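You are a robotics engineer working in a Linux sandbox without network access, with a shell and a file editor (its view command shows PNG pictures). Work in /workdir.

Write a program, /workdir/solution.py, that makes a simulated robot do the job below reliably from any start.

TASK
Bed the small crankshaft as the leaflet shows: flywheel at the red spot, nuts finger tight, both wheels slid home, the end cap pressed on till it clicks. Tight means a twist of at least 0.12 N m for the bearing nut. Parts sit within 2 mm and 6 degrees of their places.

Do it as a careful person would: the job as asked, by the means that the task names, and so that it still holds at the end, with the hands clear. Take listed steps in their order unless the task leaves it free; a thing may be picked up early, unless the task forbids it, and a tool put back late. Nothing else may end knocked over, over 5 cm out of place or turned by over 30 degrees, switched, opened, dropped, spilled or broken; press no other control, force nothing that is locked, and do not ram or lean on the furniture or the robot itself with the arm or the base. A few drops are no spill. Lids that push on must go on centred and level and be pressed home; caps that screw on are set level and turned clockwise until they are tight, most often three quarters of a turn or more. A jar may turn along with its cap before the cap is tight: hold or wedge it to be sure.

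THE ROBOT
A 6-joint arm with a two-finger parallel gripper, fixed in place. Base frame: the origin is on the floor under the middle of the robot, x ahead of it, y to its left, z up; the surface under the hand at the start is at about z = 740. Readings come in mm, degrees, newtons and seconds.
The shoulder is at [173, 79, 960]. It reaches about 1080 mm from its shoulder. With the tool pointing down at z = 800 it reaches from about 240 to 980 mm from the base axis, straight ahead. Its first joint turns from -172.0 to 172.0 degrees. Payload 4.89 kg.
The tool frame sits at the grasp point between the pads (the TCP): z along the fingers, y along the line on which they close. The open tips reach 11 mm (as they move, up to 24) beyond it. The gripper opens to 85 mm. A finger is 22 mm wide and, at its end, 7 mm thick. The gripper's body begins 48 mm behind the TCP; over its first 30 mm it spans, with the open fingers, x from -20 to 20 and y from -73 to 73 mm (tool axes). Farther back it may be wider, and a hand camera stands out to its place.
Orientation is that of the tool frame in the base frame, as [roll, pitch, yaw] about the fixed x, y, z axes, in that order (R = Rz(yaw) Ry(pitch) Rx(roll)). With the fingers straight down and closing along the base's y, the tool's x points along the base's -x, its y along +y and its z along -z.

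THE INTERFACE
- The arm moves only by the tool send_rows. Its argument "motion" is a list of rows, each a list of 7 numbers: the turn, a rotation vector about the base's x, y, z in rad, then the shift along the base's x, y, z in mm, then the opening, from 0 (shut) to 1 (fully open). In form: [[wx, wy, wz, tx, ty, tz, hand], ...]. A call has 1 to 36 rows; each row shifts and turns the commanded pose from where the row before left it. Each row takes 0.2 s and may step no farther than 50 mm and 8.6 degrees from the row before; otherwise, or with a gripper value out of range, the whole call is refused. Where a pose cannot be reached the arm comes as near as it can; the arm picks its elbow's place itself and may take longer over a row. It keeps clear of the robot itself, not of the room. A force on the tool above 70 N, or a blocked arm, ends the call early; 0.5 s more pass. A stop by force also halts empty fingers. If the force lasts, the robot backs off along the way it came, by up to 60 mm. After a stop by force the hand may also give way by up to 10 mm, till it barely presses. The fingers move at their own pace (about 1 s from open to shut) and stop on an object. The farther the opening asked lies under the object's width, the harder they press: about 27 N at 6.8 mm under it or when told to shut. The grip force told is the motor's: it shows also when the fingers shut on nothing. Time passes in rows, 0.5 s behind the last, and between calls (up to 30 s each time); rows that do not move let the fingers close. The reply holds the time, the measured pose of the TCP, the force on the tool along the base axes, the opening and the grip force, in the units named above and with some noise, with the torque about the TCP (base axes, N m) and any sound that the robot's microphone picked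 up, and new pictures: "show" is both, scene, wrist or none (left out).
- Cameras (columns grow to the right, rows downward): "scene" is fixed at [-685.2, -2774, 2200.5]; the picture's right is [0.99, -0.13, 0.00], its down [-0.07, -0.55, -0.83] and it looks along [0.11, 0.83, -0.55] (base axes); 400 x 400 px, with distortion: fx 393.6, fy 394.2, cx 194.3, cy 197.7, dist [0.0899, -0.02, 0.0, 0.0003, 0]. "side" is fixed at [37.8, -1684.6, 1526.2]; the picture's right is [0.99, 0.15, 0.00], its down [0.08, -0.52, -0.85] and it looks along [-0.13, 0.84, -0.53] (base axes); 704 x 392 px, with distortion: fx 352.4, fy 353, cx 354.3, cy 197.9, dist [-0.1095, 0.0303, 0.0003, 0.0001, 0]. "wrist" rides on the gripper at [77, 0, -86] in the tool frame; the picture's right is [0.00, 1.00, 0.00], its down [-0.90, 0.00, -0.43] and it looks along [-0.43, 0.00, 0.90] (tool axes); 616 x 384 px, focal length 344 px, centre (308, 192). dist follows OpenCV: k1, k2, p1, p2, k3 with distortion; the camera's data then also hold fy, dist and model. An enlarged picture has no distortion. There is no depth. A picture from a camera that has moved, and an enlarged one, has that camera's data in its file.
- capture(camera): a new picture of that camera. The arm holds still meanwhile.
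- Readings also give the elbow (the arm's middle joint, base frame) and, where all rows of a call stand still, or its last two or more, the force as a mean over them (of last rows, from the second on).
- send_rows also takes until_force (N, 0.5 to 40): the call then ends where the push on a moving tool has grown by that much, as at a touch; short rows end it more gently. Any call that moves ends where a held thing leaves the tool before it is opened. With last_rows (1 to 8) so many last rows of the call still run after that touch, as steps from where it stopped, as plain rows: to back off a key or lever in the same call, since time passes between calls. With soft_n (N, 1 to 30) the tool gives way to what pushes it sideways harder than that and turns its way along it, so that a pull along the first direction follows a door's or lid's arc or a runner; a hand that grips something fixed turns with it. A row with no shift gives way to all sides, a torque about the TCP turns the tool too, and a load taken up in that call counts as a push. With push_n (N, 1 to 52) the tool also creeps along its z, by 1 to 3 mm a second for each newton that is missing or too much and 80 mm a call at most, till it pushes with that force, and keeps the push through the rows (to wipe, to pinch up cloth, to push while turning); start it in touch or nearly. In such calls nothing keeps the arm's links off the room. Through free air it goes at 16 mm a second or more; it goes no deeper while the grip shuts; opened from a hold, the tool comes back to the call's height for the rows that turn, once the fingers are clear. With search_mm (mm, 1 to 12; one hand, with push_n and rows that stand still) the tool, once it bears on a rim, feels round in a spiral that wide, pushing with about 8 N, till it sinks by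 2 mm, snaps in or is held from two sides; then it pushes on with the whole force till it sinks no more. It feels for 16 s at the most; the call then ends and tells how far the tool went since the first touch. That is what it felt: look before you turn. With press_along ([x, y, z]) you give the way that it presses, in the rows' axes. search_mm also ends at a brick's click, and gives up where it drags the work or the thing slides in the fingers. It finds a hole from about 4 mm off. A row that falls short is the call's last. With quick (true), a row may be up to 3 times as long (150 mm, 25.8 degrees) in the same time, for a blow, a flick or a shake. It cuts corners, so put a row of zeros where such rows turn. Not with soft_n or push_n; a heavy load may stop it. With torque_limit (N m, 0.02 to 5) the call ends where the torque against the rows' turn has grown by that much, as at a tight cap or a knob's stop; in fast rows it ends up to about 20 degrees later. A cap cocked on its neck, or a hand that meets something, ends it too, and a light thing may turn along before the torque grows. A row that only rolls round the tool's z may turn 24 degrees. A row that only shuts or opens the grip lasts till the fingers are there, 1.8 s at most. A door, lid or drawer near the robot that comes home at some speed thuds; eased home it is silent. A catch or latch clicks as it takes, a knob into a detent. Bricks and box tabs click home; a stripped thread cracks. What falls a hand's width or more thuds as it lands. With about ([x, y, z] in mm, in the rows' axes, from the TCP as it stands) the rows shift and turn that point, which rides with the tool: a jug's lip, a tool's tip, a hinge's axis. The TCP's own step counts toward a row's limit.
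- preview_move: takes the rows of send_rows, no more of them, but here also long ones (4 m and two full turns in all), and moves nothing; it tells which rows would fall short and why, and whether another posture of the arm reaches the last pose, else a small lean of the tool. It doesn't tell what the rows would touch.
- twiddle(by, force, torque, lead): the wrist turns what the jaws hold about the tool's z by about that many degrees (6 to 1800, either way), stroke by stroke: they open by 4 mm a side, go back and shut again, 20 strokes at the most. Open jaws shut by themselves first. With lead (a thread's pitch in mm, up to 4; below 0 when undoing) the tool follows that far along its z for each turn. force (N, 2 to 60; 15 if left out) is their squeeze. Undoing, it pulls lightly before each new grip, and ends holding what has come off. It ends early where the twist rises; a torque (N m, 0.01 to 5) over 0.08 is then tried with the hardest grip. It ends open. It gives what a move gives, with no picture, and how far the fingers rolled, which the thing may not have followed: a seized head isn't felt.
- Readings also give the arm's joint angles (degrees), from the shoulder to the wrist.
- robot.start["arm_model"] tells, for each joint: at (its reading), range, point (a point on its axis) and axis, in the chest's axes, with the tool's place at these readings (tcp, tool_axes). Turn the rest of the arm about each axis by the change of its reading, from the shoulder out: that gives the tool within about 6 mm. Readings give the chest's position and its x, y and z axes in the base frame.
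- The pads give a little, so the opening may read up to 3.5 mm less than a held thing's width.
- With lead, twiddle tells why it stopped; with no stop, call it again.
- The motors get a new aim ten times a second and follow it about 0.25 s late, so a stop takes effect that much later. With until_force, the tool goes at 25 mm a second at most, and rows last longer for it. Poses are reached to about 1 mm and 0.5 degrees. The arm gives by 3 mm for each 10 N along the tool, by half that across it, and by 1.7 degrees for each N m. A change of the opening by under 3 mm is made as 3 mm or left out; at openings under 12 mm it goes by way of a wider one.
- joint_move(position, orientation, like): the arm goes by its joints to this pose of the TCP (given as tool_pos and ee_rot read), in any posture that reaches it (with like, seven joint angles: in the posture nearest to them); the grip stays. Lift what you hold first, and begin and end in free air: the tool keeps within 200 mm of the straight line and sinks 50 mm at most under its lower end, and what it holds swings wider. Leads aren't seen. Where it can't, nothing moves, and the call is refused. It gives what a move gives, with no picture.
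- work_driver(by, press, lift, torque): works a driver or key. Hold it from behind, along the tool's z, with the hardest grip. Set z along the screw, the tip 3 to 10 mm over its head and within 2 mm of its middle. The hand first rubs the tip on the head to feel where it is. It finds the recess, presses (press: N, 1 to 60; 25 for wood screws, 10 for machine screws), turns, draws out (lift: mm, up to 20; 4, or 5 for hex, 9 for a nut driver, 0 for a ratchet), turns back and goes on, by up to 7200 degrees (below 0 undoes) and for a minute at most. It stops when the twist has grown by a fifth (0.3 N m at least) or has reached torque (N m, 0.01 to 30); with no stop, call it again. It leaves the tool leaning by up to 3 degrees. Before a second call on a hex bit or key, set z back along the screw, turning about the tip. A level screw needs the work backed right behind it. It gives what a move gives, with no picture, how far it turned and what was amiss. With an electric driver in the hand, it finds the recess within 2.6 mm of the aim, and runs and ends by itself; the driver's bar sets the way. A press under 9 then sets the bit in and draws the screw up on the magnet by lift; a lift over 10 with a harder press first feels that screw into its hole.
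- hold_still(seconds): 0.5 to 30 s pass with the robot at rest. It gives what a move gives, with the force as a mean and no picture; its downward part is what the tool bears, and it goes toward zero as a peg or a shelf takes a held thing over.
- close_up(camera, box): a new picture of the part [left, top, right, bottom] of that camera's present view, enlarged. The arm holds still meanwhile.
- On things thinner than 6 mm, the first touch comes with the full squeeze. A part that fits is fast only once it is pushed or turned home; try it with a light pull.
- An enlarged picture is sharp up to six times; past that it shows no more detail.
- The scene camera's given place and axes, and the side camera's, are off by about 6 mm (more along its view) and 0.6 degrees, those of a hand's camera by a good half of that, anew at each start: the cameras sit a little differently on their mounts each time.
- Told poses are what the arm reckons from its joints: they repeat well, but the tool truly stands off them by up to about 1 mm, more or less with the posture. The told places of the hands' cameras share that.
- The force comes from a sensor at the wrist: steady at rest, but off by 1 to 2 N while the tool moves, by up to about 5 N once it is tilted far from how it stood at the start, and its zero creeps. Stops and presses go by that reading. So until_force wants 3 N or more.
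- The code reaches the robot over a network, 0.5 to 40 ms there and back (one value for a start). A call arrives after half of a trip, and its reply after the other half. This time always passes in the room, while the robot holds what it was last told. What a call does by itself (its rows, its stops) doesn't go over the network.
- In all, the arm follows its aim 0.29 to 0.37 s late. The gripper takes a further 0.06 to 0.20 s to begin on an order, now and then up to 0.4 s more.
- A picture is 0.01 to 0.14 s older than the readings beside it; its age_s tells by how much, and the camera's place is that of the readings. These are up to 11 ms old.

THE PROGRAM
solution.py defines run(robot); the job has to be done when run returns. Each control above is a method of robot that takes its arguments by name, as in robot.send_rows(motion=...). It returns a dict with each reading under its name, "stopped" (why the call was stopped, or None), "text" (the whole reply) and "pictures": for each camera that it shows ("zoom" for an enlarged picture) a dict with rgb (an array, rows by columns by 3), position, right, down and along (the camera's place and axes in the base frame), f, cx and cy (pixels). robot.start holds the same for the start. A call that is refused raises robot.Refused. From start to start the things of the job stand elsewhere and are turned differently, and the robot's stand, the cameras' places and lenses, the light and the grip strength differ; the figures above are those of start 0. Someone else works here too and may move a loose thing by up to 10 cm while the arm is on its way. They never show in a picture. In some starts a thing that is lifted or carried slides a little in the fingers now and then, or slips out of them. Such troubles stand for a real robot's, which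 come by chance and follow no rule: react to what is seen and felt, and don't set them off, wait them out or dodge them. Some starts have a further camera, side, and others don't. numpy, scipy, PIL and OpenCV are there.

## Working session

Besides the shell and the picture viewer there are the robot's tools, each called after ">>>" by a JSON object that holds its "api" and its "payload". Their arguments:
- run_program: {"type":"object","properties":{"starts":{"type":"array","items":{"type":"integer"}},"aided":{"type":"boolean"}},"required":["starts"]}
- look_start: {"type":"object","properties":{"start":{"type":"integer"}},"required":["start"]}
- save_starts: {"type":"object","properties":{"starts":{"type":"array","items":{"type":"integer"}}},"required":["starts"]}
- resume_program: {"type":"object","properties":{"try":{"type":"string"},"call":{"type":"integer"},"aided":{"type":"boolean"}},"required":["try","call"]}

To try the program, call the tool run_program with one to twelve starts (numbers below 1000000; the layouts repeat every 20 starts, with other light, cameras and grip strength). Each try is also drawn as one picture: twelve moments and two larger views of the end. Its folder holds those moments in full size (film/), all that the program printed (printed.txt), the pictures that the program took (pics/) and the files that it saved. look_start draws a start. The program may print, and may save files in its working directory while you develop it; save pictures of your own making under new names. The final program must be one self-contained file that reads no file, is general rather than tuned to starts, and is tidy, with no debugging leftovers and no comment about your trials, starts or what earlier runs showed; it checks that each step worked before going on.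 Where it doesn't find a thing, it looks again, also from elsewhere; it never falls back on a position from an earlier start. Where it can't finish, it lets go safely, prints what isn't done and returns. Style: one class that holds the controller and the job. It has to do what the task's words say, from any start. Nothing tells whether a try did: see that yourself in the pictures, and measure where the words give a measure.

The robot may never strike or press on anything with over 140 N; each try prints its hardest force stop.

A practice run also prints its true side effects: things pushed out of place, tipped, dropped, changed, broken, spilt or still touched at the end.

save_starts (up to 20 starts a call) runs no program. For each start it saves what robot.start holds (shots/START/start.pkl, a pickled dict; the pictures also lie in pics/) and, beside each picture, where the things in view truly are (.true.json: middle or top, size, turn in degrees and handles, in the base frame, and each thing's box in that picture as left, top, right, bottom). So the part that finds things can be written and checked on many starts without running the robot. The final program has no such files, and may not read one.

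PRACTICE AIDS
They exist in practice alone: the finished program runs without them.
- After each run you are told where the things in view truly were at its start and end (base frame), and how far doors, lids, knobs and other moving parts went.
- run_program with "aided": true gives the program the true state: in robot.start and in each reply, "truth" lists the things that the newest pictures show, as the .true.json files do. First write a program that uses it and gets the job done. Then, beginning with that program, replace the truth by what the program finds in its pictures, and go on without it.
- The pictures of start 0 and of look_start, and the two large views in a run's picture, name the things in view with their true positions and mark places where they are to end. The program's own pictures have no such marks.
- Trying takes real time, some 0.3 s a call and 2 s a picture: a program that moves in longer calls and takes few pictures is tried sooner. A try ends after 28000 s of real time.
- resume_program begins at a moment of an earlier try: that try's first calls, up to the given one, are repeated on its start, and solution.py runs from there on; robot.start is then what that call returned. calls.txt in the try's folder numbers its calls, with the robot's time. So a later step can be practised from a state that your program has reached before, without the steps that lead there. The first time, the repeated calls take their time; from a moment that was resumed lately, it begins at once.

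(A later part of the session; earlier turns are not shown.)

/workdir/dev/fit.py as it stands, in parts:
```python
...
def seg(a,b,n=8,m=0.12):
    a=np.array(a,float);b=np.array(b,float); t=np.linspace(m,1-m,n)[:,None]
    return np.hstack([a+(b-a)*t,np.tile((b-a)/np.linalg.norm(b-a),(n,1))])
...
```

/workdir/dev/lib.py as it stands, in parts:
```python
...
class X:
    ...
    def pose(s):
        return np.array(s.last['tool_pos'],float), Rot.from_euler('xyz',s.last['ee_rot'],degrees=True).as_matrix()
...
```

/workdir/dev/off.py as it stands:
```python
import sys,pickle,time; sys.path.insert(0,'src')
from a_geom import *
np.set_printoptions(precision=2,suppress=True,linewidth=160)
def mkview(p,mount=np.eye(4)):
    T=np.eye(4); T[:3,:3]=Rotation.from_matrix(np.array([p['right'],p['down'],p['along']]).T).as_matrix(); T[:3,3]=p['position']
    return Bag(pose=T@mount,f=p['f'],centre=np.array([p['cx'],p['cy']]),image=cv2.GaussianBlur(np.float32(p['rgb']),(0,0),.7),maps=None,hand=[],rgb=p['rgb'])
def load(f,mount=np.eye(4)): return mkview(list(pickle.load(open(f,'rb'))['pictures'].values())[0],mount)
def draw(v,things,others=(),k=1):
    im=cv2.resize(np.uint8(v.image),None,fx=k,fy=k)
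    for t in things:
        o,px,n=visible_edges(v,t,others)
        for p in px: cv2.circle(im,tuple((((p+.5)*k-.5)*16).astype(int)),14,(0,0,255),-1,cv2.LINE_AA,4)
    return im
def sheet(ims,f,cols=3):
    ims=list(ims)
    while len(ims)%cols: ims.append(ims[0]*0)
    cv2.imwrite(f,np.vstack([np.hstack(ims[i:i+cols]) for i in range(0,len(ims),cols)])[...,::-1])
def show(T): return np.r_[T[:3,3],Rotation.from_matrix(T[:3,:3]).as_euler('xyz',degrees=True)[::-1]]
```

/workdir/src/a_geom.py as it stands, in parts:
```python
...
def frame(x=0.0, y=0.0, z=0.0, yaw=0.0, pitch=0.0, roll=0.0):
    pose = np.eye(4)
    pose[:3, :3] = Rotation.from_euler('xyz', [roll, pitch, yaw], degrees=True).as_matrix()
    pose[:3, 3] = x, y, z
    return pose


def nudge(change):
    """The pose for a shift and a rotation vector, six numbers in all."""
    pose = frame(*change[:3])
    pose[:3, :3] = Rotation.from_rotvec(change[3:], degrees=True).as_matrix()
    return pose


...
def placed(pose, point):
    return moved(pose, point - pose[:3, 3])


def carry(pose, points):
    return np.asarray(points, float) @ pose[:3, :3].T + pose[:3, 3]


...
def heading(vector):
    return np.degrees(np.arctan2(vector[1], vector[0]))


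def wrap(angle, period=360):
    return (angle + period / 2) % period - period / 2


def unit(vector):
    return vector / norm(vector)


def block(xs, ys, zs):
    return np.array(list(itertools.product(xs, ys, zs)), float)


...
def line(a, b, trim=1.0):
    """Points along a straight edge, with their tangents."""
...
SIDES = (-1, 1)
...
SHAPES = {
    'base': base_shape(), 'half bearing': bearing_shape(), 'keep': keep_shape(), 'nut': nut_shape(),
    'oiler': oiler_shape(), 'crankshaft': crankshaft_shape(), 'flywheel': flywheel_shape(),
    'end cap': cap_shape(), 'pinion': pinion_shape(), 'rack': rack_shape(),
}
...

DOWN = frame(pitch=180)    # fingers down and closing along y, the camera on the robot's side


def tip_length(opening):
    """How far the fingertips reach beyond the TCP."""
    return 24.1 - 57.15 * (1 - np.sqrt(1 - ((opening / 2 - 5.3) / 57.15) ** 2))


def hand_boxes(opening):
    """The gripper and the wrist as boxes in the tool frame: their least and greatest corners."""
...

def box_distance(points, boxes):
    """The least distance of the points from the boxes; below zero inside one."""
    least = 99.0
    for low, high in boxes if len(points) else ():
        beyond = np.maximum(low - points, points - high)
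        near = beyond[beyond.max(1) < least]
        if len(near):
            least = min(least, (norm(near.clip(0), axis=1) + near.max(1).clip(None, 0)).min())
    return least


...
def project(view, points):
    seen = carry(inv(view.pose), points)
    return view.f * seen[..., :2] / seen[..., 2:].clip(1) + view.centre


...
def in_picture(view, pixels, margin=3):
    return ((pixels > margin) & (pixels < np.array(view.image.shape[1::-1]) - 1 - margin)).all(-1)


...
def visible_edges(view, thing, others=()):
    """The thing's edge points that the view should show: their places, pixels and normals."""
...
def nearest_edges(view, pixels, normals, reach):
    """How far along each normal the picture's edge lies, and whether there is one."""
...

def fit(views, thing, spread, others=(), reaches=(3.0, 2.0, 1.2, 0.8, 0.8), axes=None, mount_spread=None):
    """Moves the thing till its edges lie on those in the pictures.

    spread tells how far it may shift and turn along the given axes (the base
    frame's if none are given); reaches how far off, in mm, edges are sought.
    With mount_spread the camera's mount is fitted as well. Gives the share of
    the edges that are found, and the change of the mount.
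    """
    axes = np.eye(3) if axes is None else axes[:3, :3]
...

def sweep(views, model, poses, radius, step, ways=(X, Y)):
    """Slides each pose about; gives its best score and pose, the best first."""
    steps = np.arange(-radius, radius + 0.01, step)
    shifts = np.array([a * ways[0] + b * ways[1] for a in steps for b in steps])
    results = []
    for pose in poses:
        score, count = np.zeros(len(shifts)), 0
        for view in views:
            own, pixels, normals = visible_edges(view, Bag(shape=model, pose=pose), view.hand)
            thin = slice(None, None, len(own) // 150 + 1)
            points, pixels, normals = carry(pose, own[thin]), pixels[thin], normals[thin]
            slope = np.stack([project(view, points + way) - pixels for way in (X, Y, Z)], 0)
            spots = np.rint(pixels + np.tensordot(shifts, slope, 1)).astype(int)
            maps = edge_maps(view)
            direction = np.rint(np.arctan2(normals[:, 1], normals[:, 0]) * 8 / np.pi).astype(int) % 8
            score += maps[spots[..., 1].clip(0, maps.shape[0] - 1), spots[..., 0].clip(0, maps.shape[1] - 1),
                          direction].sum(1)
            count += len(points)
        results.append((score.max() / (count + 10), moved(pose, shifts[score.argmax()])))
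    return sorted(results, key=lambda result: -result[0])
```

View /workdir/dev/a.png

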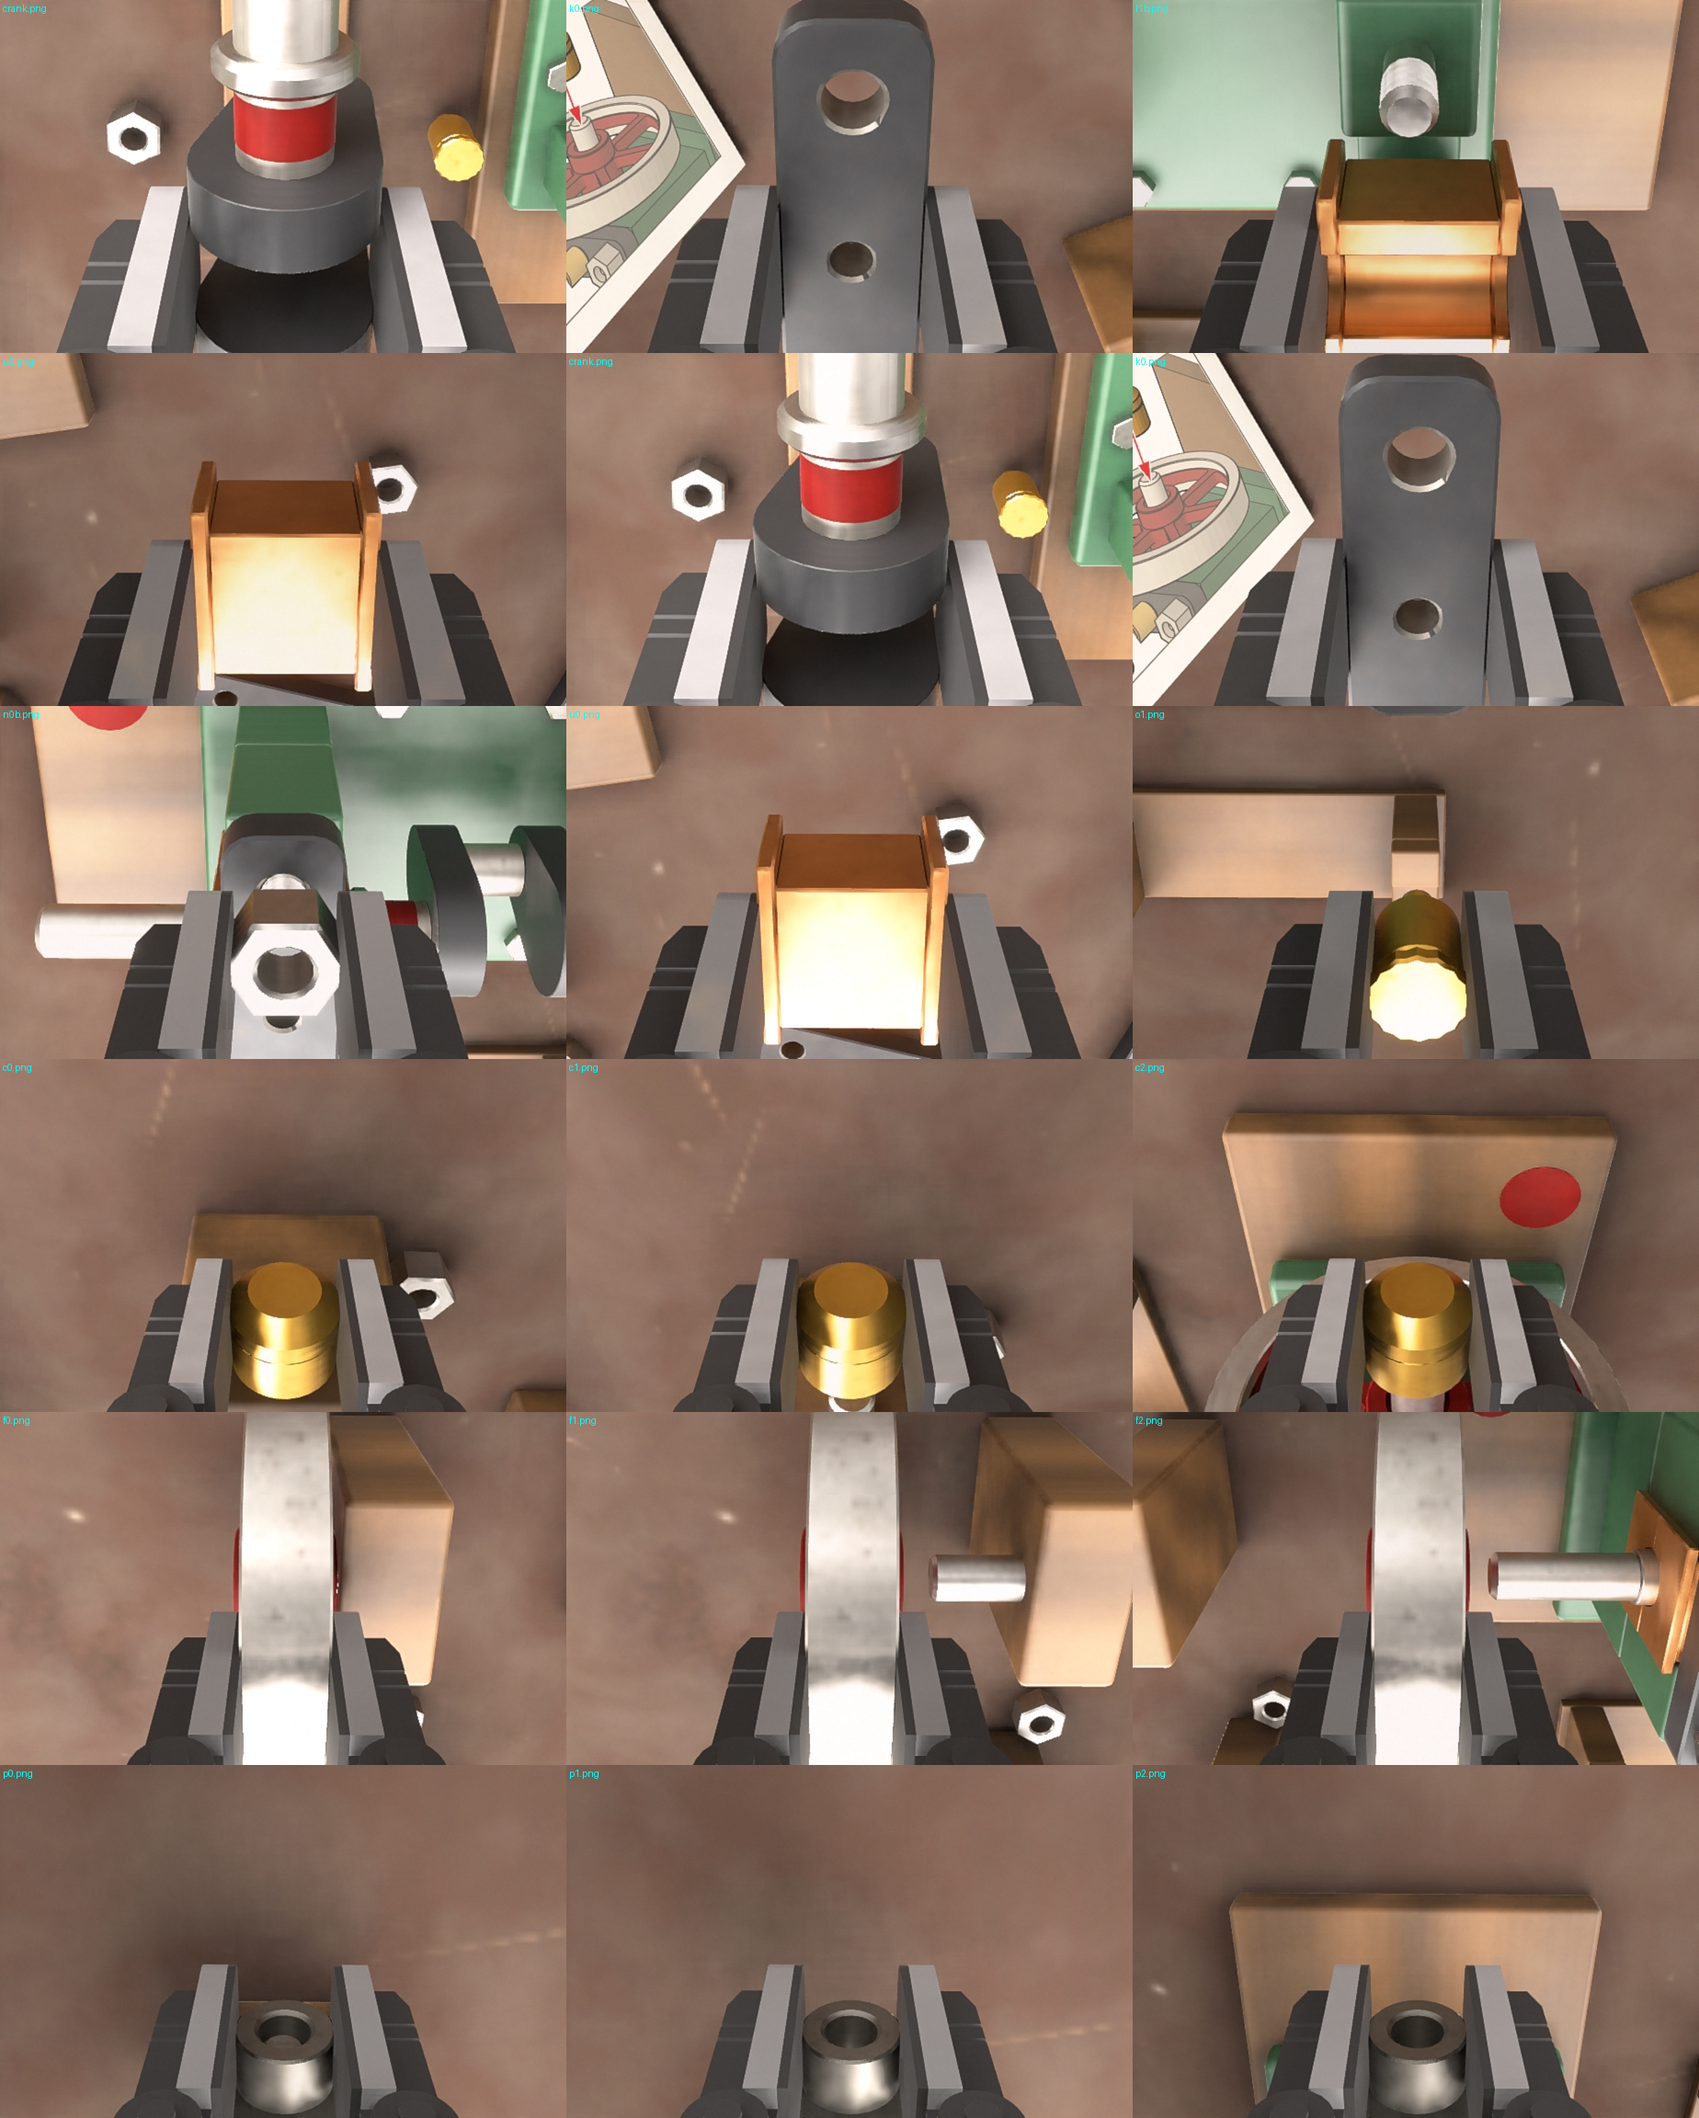

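```bash
cd /workdir; cat > dev/t7.py <<'E'
from off import *
from scipy.optimize import least_squares
def tool(r): 
    t=r['tool']; return frame(*t['tool_pos'],*t['ee_rot'][::-1]),t['width']
def pads(w,p):
    tip=tip_length(w)+p[4]; E=[]
    for s in SIDES:
        a,b=s*(w/2+p[0]),s*(w/2+p[1]); x=p[3]
        E+=[line((x,a,tip),(x,b,tip),.7),line((x,a,tip),(x,a,tip-p[2])),line((x,b,tip),(x,b,tip-p[2])),line((x,a,tip-p[2]),(x,b,tip-p[2]),.7)]
    return np.vstack(E)
_,m=pickle.load(open('runs/005_start1/cal.pk','rb'))
fs=['009_start1/crank','009_start1/k0','009_start1/u0','010_start1/n0','011_start1/o1','012_start1/c1','012_start1/f1','012_start1/p1']
ims=[]
for f in fs:
    r=pickle.load(open(f'runs/{f}.pkl','rb')); T,w=tool(r); v=load(f'runs/{f}.pkl',m)
    print(f,w,show(inv(T)@load(f'runs/{f}.pkl').pose))
    p=np.array([1.5,7.5,37.5,11,0])
    for reach in (10,6,3,2):
        E=pads(w,p); P=carry(T,E[:,:3]); uv=project(v,P); al=project(v,P+.1*E[:,3:]@T[:3,:3].T)-uv; n=al[:,::-1]*(-1,1)/norm(al,axis=1)[:,None]
        ok=in_picture(v,uv); miss,found=nearest_edges(v,uv,n,reach); ok&=found; tgt=uv+n*miss[:,None]
        def res(x):
            E2=pads(w,[x[0],x[1],p[2],11,x[3]]); 
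            E2[:,2]=np.where(np.abs(E[:,2]-(tip_length(w)+p[4]-p[2]))<1e-6,E2[:,2]-(x[2]-p[2]),E2[:,2]) if len(E2)==len(E) else 0
            return ((project(v,carry(T,E2[:,:3]+[0,x[4],0]))-tgt)*n).sum(1)[ok]
        try: s=least_squares(res,[p[0],p[1],p[2],p[4],0],loss='cauchy',f_scale=reach/3)
        except Exception as e: print(e); break
        p=np.array([s.x[0],s.x[1],s.x[2],11,s.x[3]])
    print('    ',s.x,np.median(np.abs(s.fun)).round(2))
    im=np.uint8(v.image).copy()
    for q in uv: cv2.circle(im,tuple((q*16).astype(int)),14,(0,0,255),-1,cv2.LINE_AA,4)
    ims.append(im)
sheet(ims,'dev/a.png')
E
python dev/t7.py
```

```text
009_start1/crank 27.6 [ 76.2    0.17 -85.4   90.03   0.09 -25.49]
operands could not be broadcast together with shapes (52,2) (56,2) Traceback (most recent call last):
  File "/workdir/dev/t7.py", line 28, in <module>
    print('    ',s.x,np.median(np.abs(s.fun)).round(2))
                 ^
NameError: name 's' is not defined. Did you mean: 'fs'?
```

View /workdir/dev/a.png

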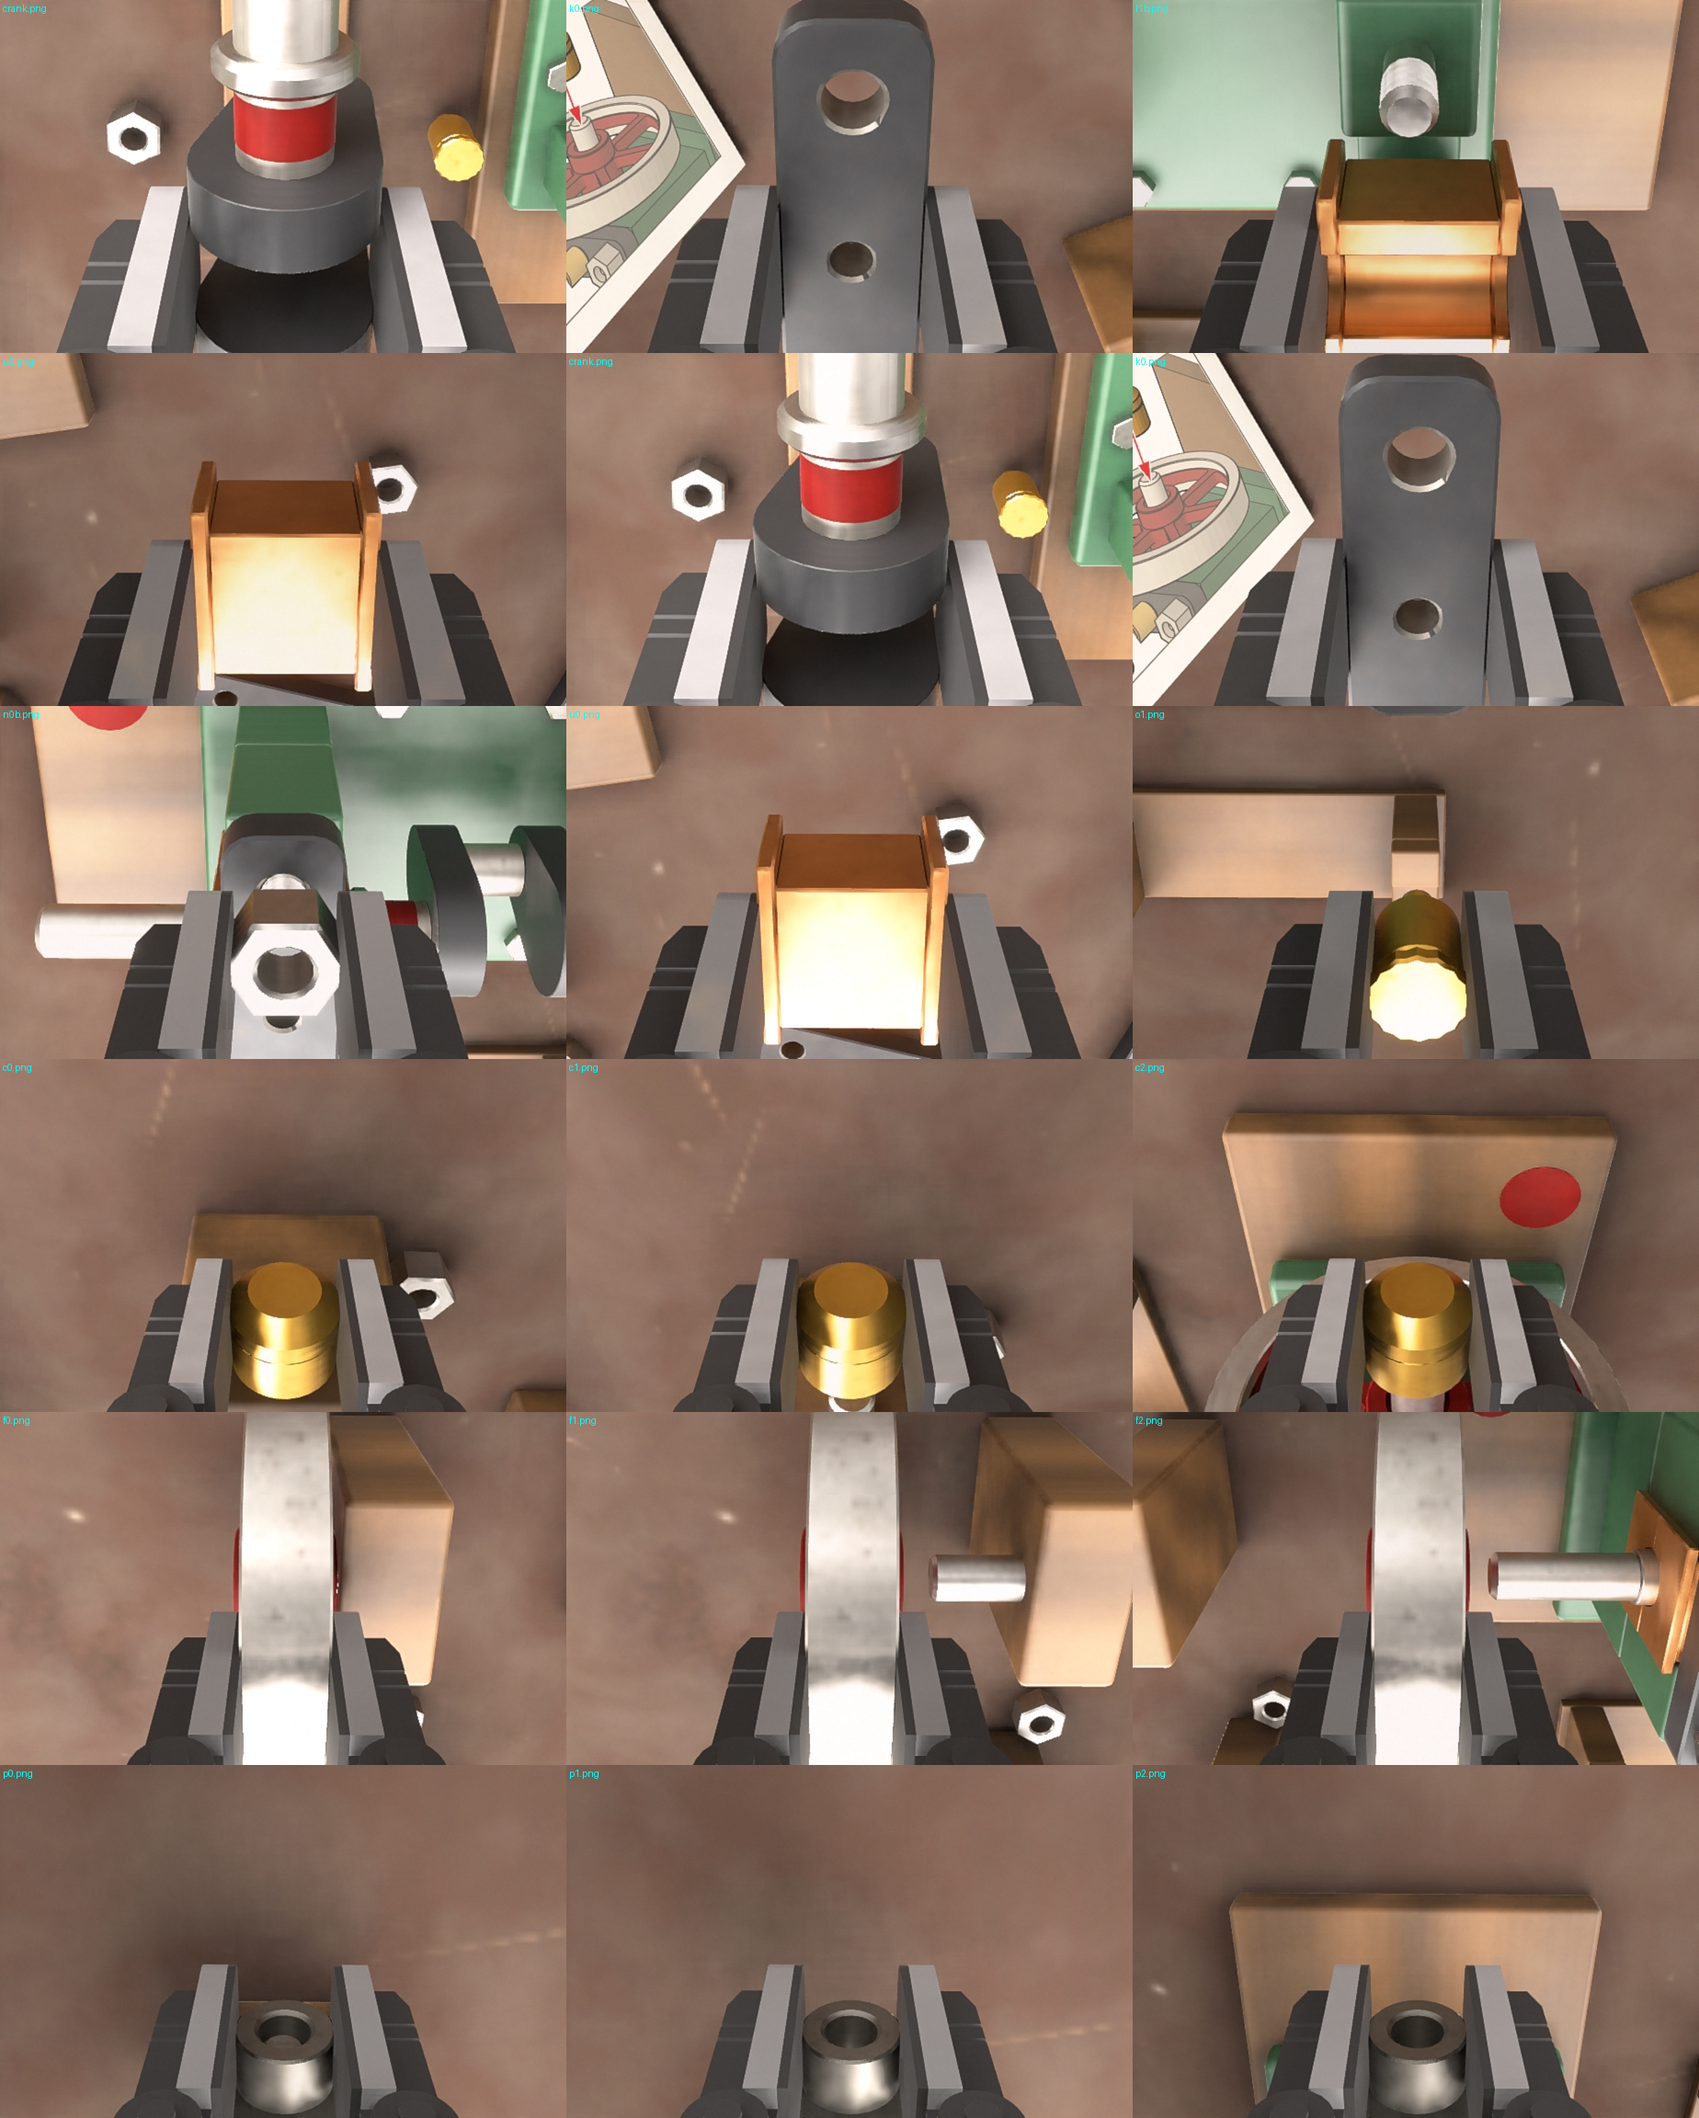

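```bash
cd /workdir; cat > dev/t7.py <<'E'
from off import *
from fit import seg
from scipy.optimize import least_squares
def tool(r): 
    t=r['tool']; return frame(*t['tool_pos'],*t['ee_rot'][::-1]),t['width']
def pads(w,p):
    tip=tip_length(w)+p[3]; E=[]
    for s in SIDES:
        a,b=s*(w/2+p[0])+p[4],s*(w/2+p[1])+p[4]; x=11
        E+=[seg((x,a,tip),(x,b,tip),5,.2),seg((x,a,tip),(x,a,tip-p[2])),seg((x,b,tip),(x,b,tip-p[2])),seg((x,a,tip-p[2]),(x,b,tip-p[2]),5,.2)]
    return np.vstack(E)
fs=['009_start1/crank','009_start1/k0','009_start1/u0','010_start1/n0','011_start1/o1','012_start1/c1','012_start1/f1','012_start1/p1','013_start0/sv0','013_start7/sv0','013_start9/sv0']
ims=[]
for f in fs:
    _,m=pickle.load(open('runs/005_start1/cal.pk' if 'start1' in f else f'runs/{f[:10]}/cal.pk','rb'))
    r=pickle.load(open(f'runs/{f}.pkl','rb')); T,w=tool(r); v=load(f'runs/{f}.pkl',m)
    p=np.array([1.5,7.5,37.5,0,0])
    for reach in (10,6,3,2) if w<80 else (4,3,2):
        E=pads(w,p); P=carry(T,E[:,:3]); uv=project(v,P); al=project(v,P+.1*E[:,3:]@T[:3,:3].T)-uv; n=al[:,::-1]*(-1,1)/norm(al,axis=1)[:,None]
        ok=in_picture(v,uv); miss,found=nearest_edges(v,uv,n,reach); ok&=found; tgt=uv+n*miss[:,None]
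        s=least_squares(lambda x:((project(v,carry(T,pads(w,x)[:,:3]))-tgt)*n).sum(1)[ok],p,loss='cauchy',f_scale=reach/3); p=s.x
    print(f,w,show(inv(T)@load(f'runs/{f}.pkl').pose),s.x,np.median(np.abs(s.fun)).round(2))
for i in range(0,20,3):
    s=pickle.load(open(f'shots/{i}/start.pkl','rb')); T,w=tool({'tool':s}); print(show(inv(T)@mkview(s['pictures']['wrist']).pose))
E
python dev/t7.py
```

```text
009_start1/crank 27.6 [ 76.2    0.17 -85.4   90.03   0.09 -25.49] [   -37.69  -2167.11  28055.67 288181.59    689.04] nan
009_start1/k0 22.1 [ 75.84   0.51 -85.43  90.03   0.03 -25.45] [ 1.27  6.27 39.38  2.61  0.56] 0.05
009_start1/u0 28.1 [ 76.73   0.63 -85.4   90.08  -0.06 -25.45] [ 1.24  6.31 33.98 -1.73  0.5 ] 0.05
010_start1/n0 16.8 [ 76.9    0.78 -85.6   90.08   0.01 -25.39] [  1.39   6.47 558.91  -1.84   0.77] 0.21
011_start1/o1 15.1 [ 76.75   0.85 -85.3   90.09  -0.   -25.4 ] [  78.92    9.59 -161.8    -1.38 -147.18] nan
012_start1/c1 22.1 [ 76.65   0.01 -85.18  90.08   0.01 -25.48] [ 1.06  6.14 36.   -1.63 -0.03] 0.03
012_start1/f1 15.6 [ 76.85   0.75 -85.23  90.07  -0.07 -25.48] [ 1.56  6.63 34.13 -1.43  0.6 ] 0.08
012_start1/p1 19.6 [ 77.55  -0.16 -85.31  90.03  -0.06 -25.46] [ 1.43  6.57 35.84 -0.26 -0.23] 0.06
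013_start0/sv0 85.2 [ 76.95   0.38 -85.17  89.8   -0.   -25.47] [ 1.89  7.06 36.13 -1.46  0.32] 0.06
013_start7/sv0 85.1 [ 76.39  -1.17 -85.13  89.96  -0.04 -25.48] [ 3.02  8.2  34.1  -2.35  0.27] 0.13
013_start9/sv0 85.3 [ 77.37   0.41 -85.23  90.1   -0.01 -25.51] [ 1.77  6.87 36.77 -0.25  0.65] 0.09
[ 76.6    0.5  -85.4   89.87  -0.02 -25.47]
[ 76.     0.5  -85.    89.98  -0.   -25.52]
[ 77.05  -0.6  -85.47  90.09  -0.1  -25.59]
[ 76.85   1.05 -85.34  90.07  -0.04 -25.51]
[ 77.9   -0.76 -85.3   90.05  -0.05 -25.43]
[ 76.2   -0.9  -84.9   90.    -0.07 -25.49]
[ 75.95   0.12 -84.73  90.01   0.   -25.49]
numpy/_core/fromnumeric.py:3860: RuntimeWarning: Mean of empty slice.
  return _methods._mean(a, axis=axis, dtype=dtype,
numpy/_core/_methods.py:144: RuntimeWarning: invalid value encountered in scalar divide
  ret = ret.dtype.type(ret / rcount)
```

```bash
cd /workdir; cat >> dev/off.py <<'E'
def tool(r): 
    t=r['tool']; return frame(*t['tool_pos'],*t['ee_rot'][::-1]),t['width']
NOM=frame(77,0,-85.5,90,0,-25.47)
def loadt(f,mount=np.eye(4)):
    r=pickle.load(open(f,'rb')); v=load(f); T,w=tool(r); v.told=v.pose
    c=inv(T)@v.pose; v.tool=T; v.w=w
    return v
E
cat > dev/t6.py <<'E'
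from off import *
for run,names in [('005_start1',[f'base{i}' for i in range(10)])]+[(f'013_start{s}',[f'cal{i}' for i in range(5)]) for s in (0,7,9)]:
    try: V=[loadt(f'runs/{run}/{n}.pkl') for n in names]
    except KeyError as e: print(e); continue
    for v in V: print('  ',show(inv(v.tool)@v.pose), (v.pose[:3,3]-(v.tool@NOM)[:3,3]), show(v.tool))
    for v in V: v.pose=placed(v.pose,(v.tool@NOM)[:3,3])
    B,yaw,tr=((660,-140,740),0,None) if run[:3]=='005' else pickle.load(open(f'runs/{run}/truth.pkl','rb'))
    b=Bag(shape=SHAPES['base'],pose=frame(*B[:2],740,yaw))
    sh,m=fit(V,b,[10,10,10,0,0,5],reaches=(5,4,3,2,1.5,1,1,.8,.8),mount_spread=[3,3,4,.5,.5,.5])
    print(run,B,yaw,round(sh,2),show(b.pose),show(m))
    for v in V:
        c=Bag(shape=b.shape,pose=b.pose.copy()); sh,_=fit([v],c,[3,3,3,0,0,2],reaches=(1,.8,.8)); print('   ',round(sh,2),show(inv(b.pose)@c.pose)[:4])
E
python dev/t6.py
```

```text
'tool'
   [ 76.5    0.67 -85.17  89.86  -0.02 -25.47] [ 0.5   0.67 -0.33] [ 495.4 -140.  1027.4 -179.8    0.2 -180. ]
   [ 76.2    0.23 -85.57  89.88   0.06 -25.47] [-0.24  0.8   0.07] [ 560.9 -170.1  954.5  -89.9    0.2 -179.8]
   [ 77.4    0.32 -85.47  89.81  -0.06 -25.49] [ 0.32  0.4  -0.03] [ 560.1 -107.5  955.    90.2    0.2 -179.9]
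   [ 76.8    0.7  -85.37  89.85   0.09 -25.44] [ 0.24  0.7  -0.03] [ 450.  -138.1  947.5  180.    24.9  180. ]
   [ 76.51   0.69 -85.51  89.81  -0.02 -25.42] [ 0.48  0.69 -0.07] [ 570.  -137.3  899.7  179.8  -10.   180. ]
013_start0 [ 560. -140.  740.] 0.0 0.89 [ 560.34 -140.38  740.62   -0.07    0.     -0.  ] [-0.21  0.47 -1.09 -0.25 -0.19 -0.22]
    0.9 [-0.08  0.04  0.41  0.03]
    0.94 [ 0.04 -0.03 -0.1  -0.  ]
    0.89 [-0.09 -0.02  0.12  0.01]
    0.94 [ 0.31  0.09 -0.31 -0.1 ]
    0.83 [-0.09 -0.03  0.13 -0.  ]
   [ 76.75  -0.97 -85.04  90.04  -0.07 -25.48] [ 0.25 -0.97 -0.46] [ 595.4 -190.3 1026.9 -179.9    0.1  179.8]
   [ 77.6   -0.02 -85.    90.07   0.02 -25.47] [ 0.02 -0.6  -0.5 ] [ 660.4 -220.1  955.4  -89.9    0.   179.9]
   [ 76.2    0.25 -85.    90.04  -0.   -25.52] [ 0.25 -0.8  -0.5 ] [ 659.9 -158.1  955.5   90.     0.   179.9]
   [ 77.1   -0.92 -85.18  90.05  -0.05 -25.52] [ 0.04 -0.92 -0.33] [ 549.9 -187.5  948.1 -179.9   24.9 -180. ]
   [ 76.28  -0.81 -85.35  90.03   0.02 -25.42] [ 0.68 -0.81 -0.27] [ 669.5 -187.8  899.7  179.9  -10.   179.8]
013_start7 [ 660. -190.  740.] 0.0 0.88 [ 660.86 -190.52  741.17   -0.18    0.     -0.  ] [-1.55  3.31 -1.65 -0.05 -0.48 -0.13]
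    0.94 [0.07 0.05 0.26 0.02]
    0.84 [ 0.06  0.04 -0.28  0.05]
    0.9 [-0.04  0.04  0.24  0.02]
    0.92 [ 0.    0.06 -0.09 -0.09]
    0.83 [-0.11 -0.01 -0.08 -0.05]
   [ 77.2    0.68 -85.07  90.1    0.03 -25.55] [ 0.34  0.62 -0.43] [ 462.7 -379.  1028.2  135.3    0.2 -179.9]
   [ 76.44   0.6  -85.3   90.04  -0.01 -25.51] [-0.03  0.83 -0.2 ] [ 486.7 -445.9  956.  -134.6    0.  -180. ]
   [ 77.58  -0.25 -85.06  90.1    0.07 -25.5 ] [ 0.23  0.59 -0.43] [ 530.4 -401.9  956.    45.4   -0.1 -179.8]
   [ 77.71   0.55 -85.7   90.04   0.01 -25.57] [-0.13  0.9  -0.12] [ 431.2 -347.3  948.7  135.3   24.8 -179.9]
   [ 77.44   0.39 -85.14  90.1   -0.03 -25.58] [-0.07  0.62 -0.28] [ 515.8 -430.8  900.4  135.3  -10.1 -180. ]
013_start9 [ 508.29 -424.53  740.  ] -44.7995202663949 0.89 [ 510.31 -424.5   740.89  -45.06    0.      0.  ] [ 1.88  0.59 -2.47 -0.14 -0.1   0.09]
    0.9 [ 0.13  0.07  0.17 -0.06]
    0.96 [-0.08 -0.07 -0.11  0.  ]
    0.91 [-0.06 -0.08 -0.6  -0.04]
    0.86 [-0.06 -0.08  0.11 -0.03]
    0.83 [ 0.02  0.08 -0.02  0.  ]
```

```bash
cd /workdir; python - <<'E'
import re
s=open('src/a_geom.py').read()
# hand section additions
s=s.replace('''def box_distance(points, boxes):''','''def hand_things(tool, opening):
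    """The fingers, as far as they hide things from the camera."""
    solids = [block(*box.T) for box in hand_boxes(opening)[4:]]
    faces = [np.c_[np.r_[np.eye(3), -np.eye(3)], np.r_[-s.max(0), s.min(0)]] for s in solids]
    return [Bag(shape=Bag(solids=solids, faces=faces, size=120.0), pose=tool)]


def pad_shape(opening):
    """The light sides of the two pads, which face the camera."""
    tip, edges = tip_length(opening), []
    for side in SIDES:
        inner, outer = side * (opening / 2 + PAD[0]), side * (opening / 2 + PAD[1])
        edges += [line((11, y, tip), (11, y, tip - PAD[2])) for y in (inner, outer)]
        edges += [line((11, inner, z), (11, outer, z), 0.3) for z in (tip, tip - PAD[2])] * 4
    return Bag(edges=np.vstack(edges), rods=[], faces=[], size=60.0)


def posture(tool):
    """The arm's bearing, the reach that it has to spare, and the turn of its wrist."""
    wrist = tool[:3, 3] - 242 * tool[:3, 2] - SHOULDER
    radius = np.hypot(*wrist[:2])
    bearing = heading(wrist) - np.degrees(np.arcsin(min(134 / radius, 1)))
    across = frame(yaw=bearing)[:3, 1]
    outward = unit(np.cross(tool[:3, 2], across))
    spare = min(817 - norm(wrist - 134 * across - 100 * outward), radius - 215, np.hypot(*tool[:2, 3]) - 265)
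    return bearing, spare, np.degrees(np.arctan2(-tool[:3, 1] @ outward, tool[:3, 1] @ np.cross(outward, tool[:3, 2])))


def reachable(tool, spare=8):
    _, left, wrist = posture(tool)
    return left > spare and abs(wrist) < 160


def way_between(start, end, count):
    """Poses along a straight line, the wrist turning the way that its range allows."""
    ends = []
    for tool in (start, end):
        axis = np.cross(-Z, tool[:3, 2])
        lean = axis / max(norm(axis), 1e-9) * np.degrees(np.arctan2(norm(axis), -tool[2, 2]))
        yaw = heading((nudge(np.r_[0, 0, 0, -lean]) @ tool @ DOWN)[:2, 0])
        bearing, _, wrist = posture(tool)
        ends.append(np.r_[tool[:3, 3], lean, bearing + wrist + wrap(yaw - bearing - wrist)])
    if count is None:
        return norm(ends[1][:3] - ends[0][:3]), norm(ends[1][3:6] - ends[0][3:6]) + abs(ends[1][6] - ends[0][6])
    return [nudge(step[:6]) @ frame(yaw=step[6]) @ DOWN for step in np.linspace(*ends, count + 1)[1:]]


def box_distance(points, boxes):''')
s=s.replace('''camera on the robot's side

''','''camera on the robot's side
SHOULDER = np.array([60.0, 0.0, 960.0])    # where the arm's first two axes meet
PAD = (1.3, 6.4, 37.5)

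''')
old=s[s.index('def fit(views'):s.index('def sweep(')]
new='''def edge_misses(view, thing, others, reach):
    """How far the picture's edges lie off the thing's, in pixels, and how that changes with
    the thing's pose and the camera's; also pixels per mm and the number of edges sought."""
    own, pixels, normals = visible_edges(view, thing, others)
    if not len(own):
        return np.zeros(0), np.zeros((0, 12)), np.zeros(0), 0
    arm = own @ thing.pose[:3, :3].T
    seen = carry(inv(view.pose), arm + thing.pose[:3, 3])
    scale = view.f / seen[:, 2]
    misses, found = nearest_edges(view, pixels, normals, max(2.0, reach * np.median(scale)))
    in_camera = scale[:, None] * np.c_[normals, -(normals * seen[:, :2]).sum(1) / seen[:, 2]]
    in_room = in_camera @ view.pose[:3, :3].T
    slopes = np.c_[in_room, np.radians(np.cross(arm, in_room)), -in_camera, -np.radians(np.cross(seen, in_camera))]
    return misses[found], slopes[found], scale[found], len(own)


def fit(views, thing, spread, others=(), reaches=(3.0, 2.0, 1.2, 0.8, 0.8), axes=np.eye(3), anchors=()):
    """Moves the thing till its edges lie on those in the pictures; gives the share found.

    spread tells how far it may shift and turn along the axes, and reaches how
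    far off edges are sought in each round. With anchors, pairs of a view and a
    thing of known pose, the camera's mount is corrected in all the views too.
    """
    axes = axes[:3, :3]
    weight = 1 / np.maximum(np.r_[spread, np.array([3, 3, 4, 0.6, 0.6, 0.6]) * bool(anchors)], 1e-4) ** 2
    total, share = np.zeros(12), 0.0
    for reach in reaches:
        sets = [edge_misses(view, thing, [*others, *view.hand], reach) for view in views]
        for view, anchor in anchors:
            sets.append(edge_misses(view, anchor, (), min(reach, 2.0)))
            sets[-1][1][:, :6] = 0
        sought = sum(each[3] for each in sets)
        if sought < 12:
            return 0.0
        misses, slopes, scales = (np.concatenate([each[k] for each in sets]) for k in range(3))
        slopes = np.c_[slopes[:, :3] @ axes, slopes[:, 3:6] @ axes, slopes[:, 6:]]
        change, width = np.zeros(12), np.maximum(0.7, reach * scales / 4)
        for _ in range(6):
            trust = 0.5 / (width ** 2 + (misses - slopes @ change) ** 2)
            change = np.linalg.solve(slopes.T * trust @ slopes + np.diag(weight),
                                     slopes.T * trust @ misses - weight * total)
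        total += change
        share = (np.abs(misses - slopes @ change) < np.maximum(1.0, 0.45 * scales)).sum() / sought
        turn = nudge(np.r_[0, 0, 0, axes @ change[3:6]])
        thing.pose = placed(turn @ thing.pose, thing.pose[:3, 3] + axes @ change[:3])
        for view in [*views, *(view for view, _ in anchors)] if anchors else ():
            view.pose = view.pose @ nudge(change[6:])
    return share


'''
s=s.replace(old,new)
open('src/a_geom.py','w').write(s)
E
cat > dev/t8.py <<'E'
from off import *
for i in range(0,20,3):
    s=pickle.load(open(f'shots/{i}/start.pkl','rb')); T,w=tool({'tool':s}); print(np.array(posture(T)),s['joint angles'])
import glob
for f in ['013_start0/cal1','013_start0/cal3','013_start9/cal2','013_start7/sv5','012_start1/c1','012_start1/p1']:
    r=pickle.load(open(f'runs/{f}.pkl','rb')); T,w=tool(r); j=r['tool']['joint angles']; print(np.array(posture(T)),j, 817-np.sqrt(425**2+392**2+2*425*392*np.cos(np.radians(j[3]))))
a=frame(500,0,900,150,10)@DOWN; b=frame(500,100,900,-140,-20)@DOWN
print([round(posture(p)[2]) for p in way_between(a,b,8)], np.abs(way_between(a,b,8)[-1]-b).max())
E
python dev/t8.py
```

```text
[-55.06 256.34  55.06] [-55.1, 9.7, 0.0, 93.5, 103.2, 90.0, -55.1]
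[  6.34 238.16  -6.34] [6.3, 10.5, 0.0, 89.9, 100.4, 90.0, 6.3]
[  7.27 283.97  -7.27] [7.3, -0.1, 0.0, 98.7, 98.5, 90.0, 7.3]
[-93.48 230.78  93.48] [-93.5, 16.0, 0.0, 88.4, 104.5, 89.9, -93.5]
[-84.61 217.29  84.71] [-84.6, -7.4, 0.0, 100.9, 93.4, 90.0, -84.7]
[ 18.61 281.68 -18.61] [18.6, -1.2, 0.0, 100.7, 99.6, 90.0, 18.6]
[ 18.94 257.78 -19.04] [19.0, -5.1, 0.0, 99.4, 94.5, 90.0, 19.1]
[-33.56 313.47 123.66] [-33.6, 8.7, 0.0, 109.2, 118.0, 89.7, -123.6] 342.96346838381317
[-50.41 104.5   47.64] [-50.4, -17.2, 0.0, 142.6, 141.9, 71.0, -47.7] 553.2007421587416
[-53.05 258.7  -81.55] [-53.0, 20.3, 0.0, 93.9, 114.0, 90.0, 81.6] 258.76500902367354
[ 1.99 38.43 -2.19] [2.0, 49.1, 0.0, 35.3, 84.4, 89.9, 2.1] 38.39480799656269
[-40.33  59.89 131.61] [-40.3, 61.9, 0.0, 44.2, 96.2, 78.4, -131.6] 59.924300700953154
[  7.33 157.19 -97.23] [7.3, 48.2, 0.0, 72.4, 120.4, 90.2, 97.2] 157.42540406861633
[128, 89, 50, 11, -28, -67, -105, -144] 5.551115123125783e-16
```

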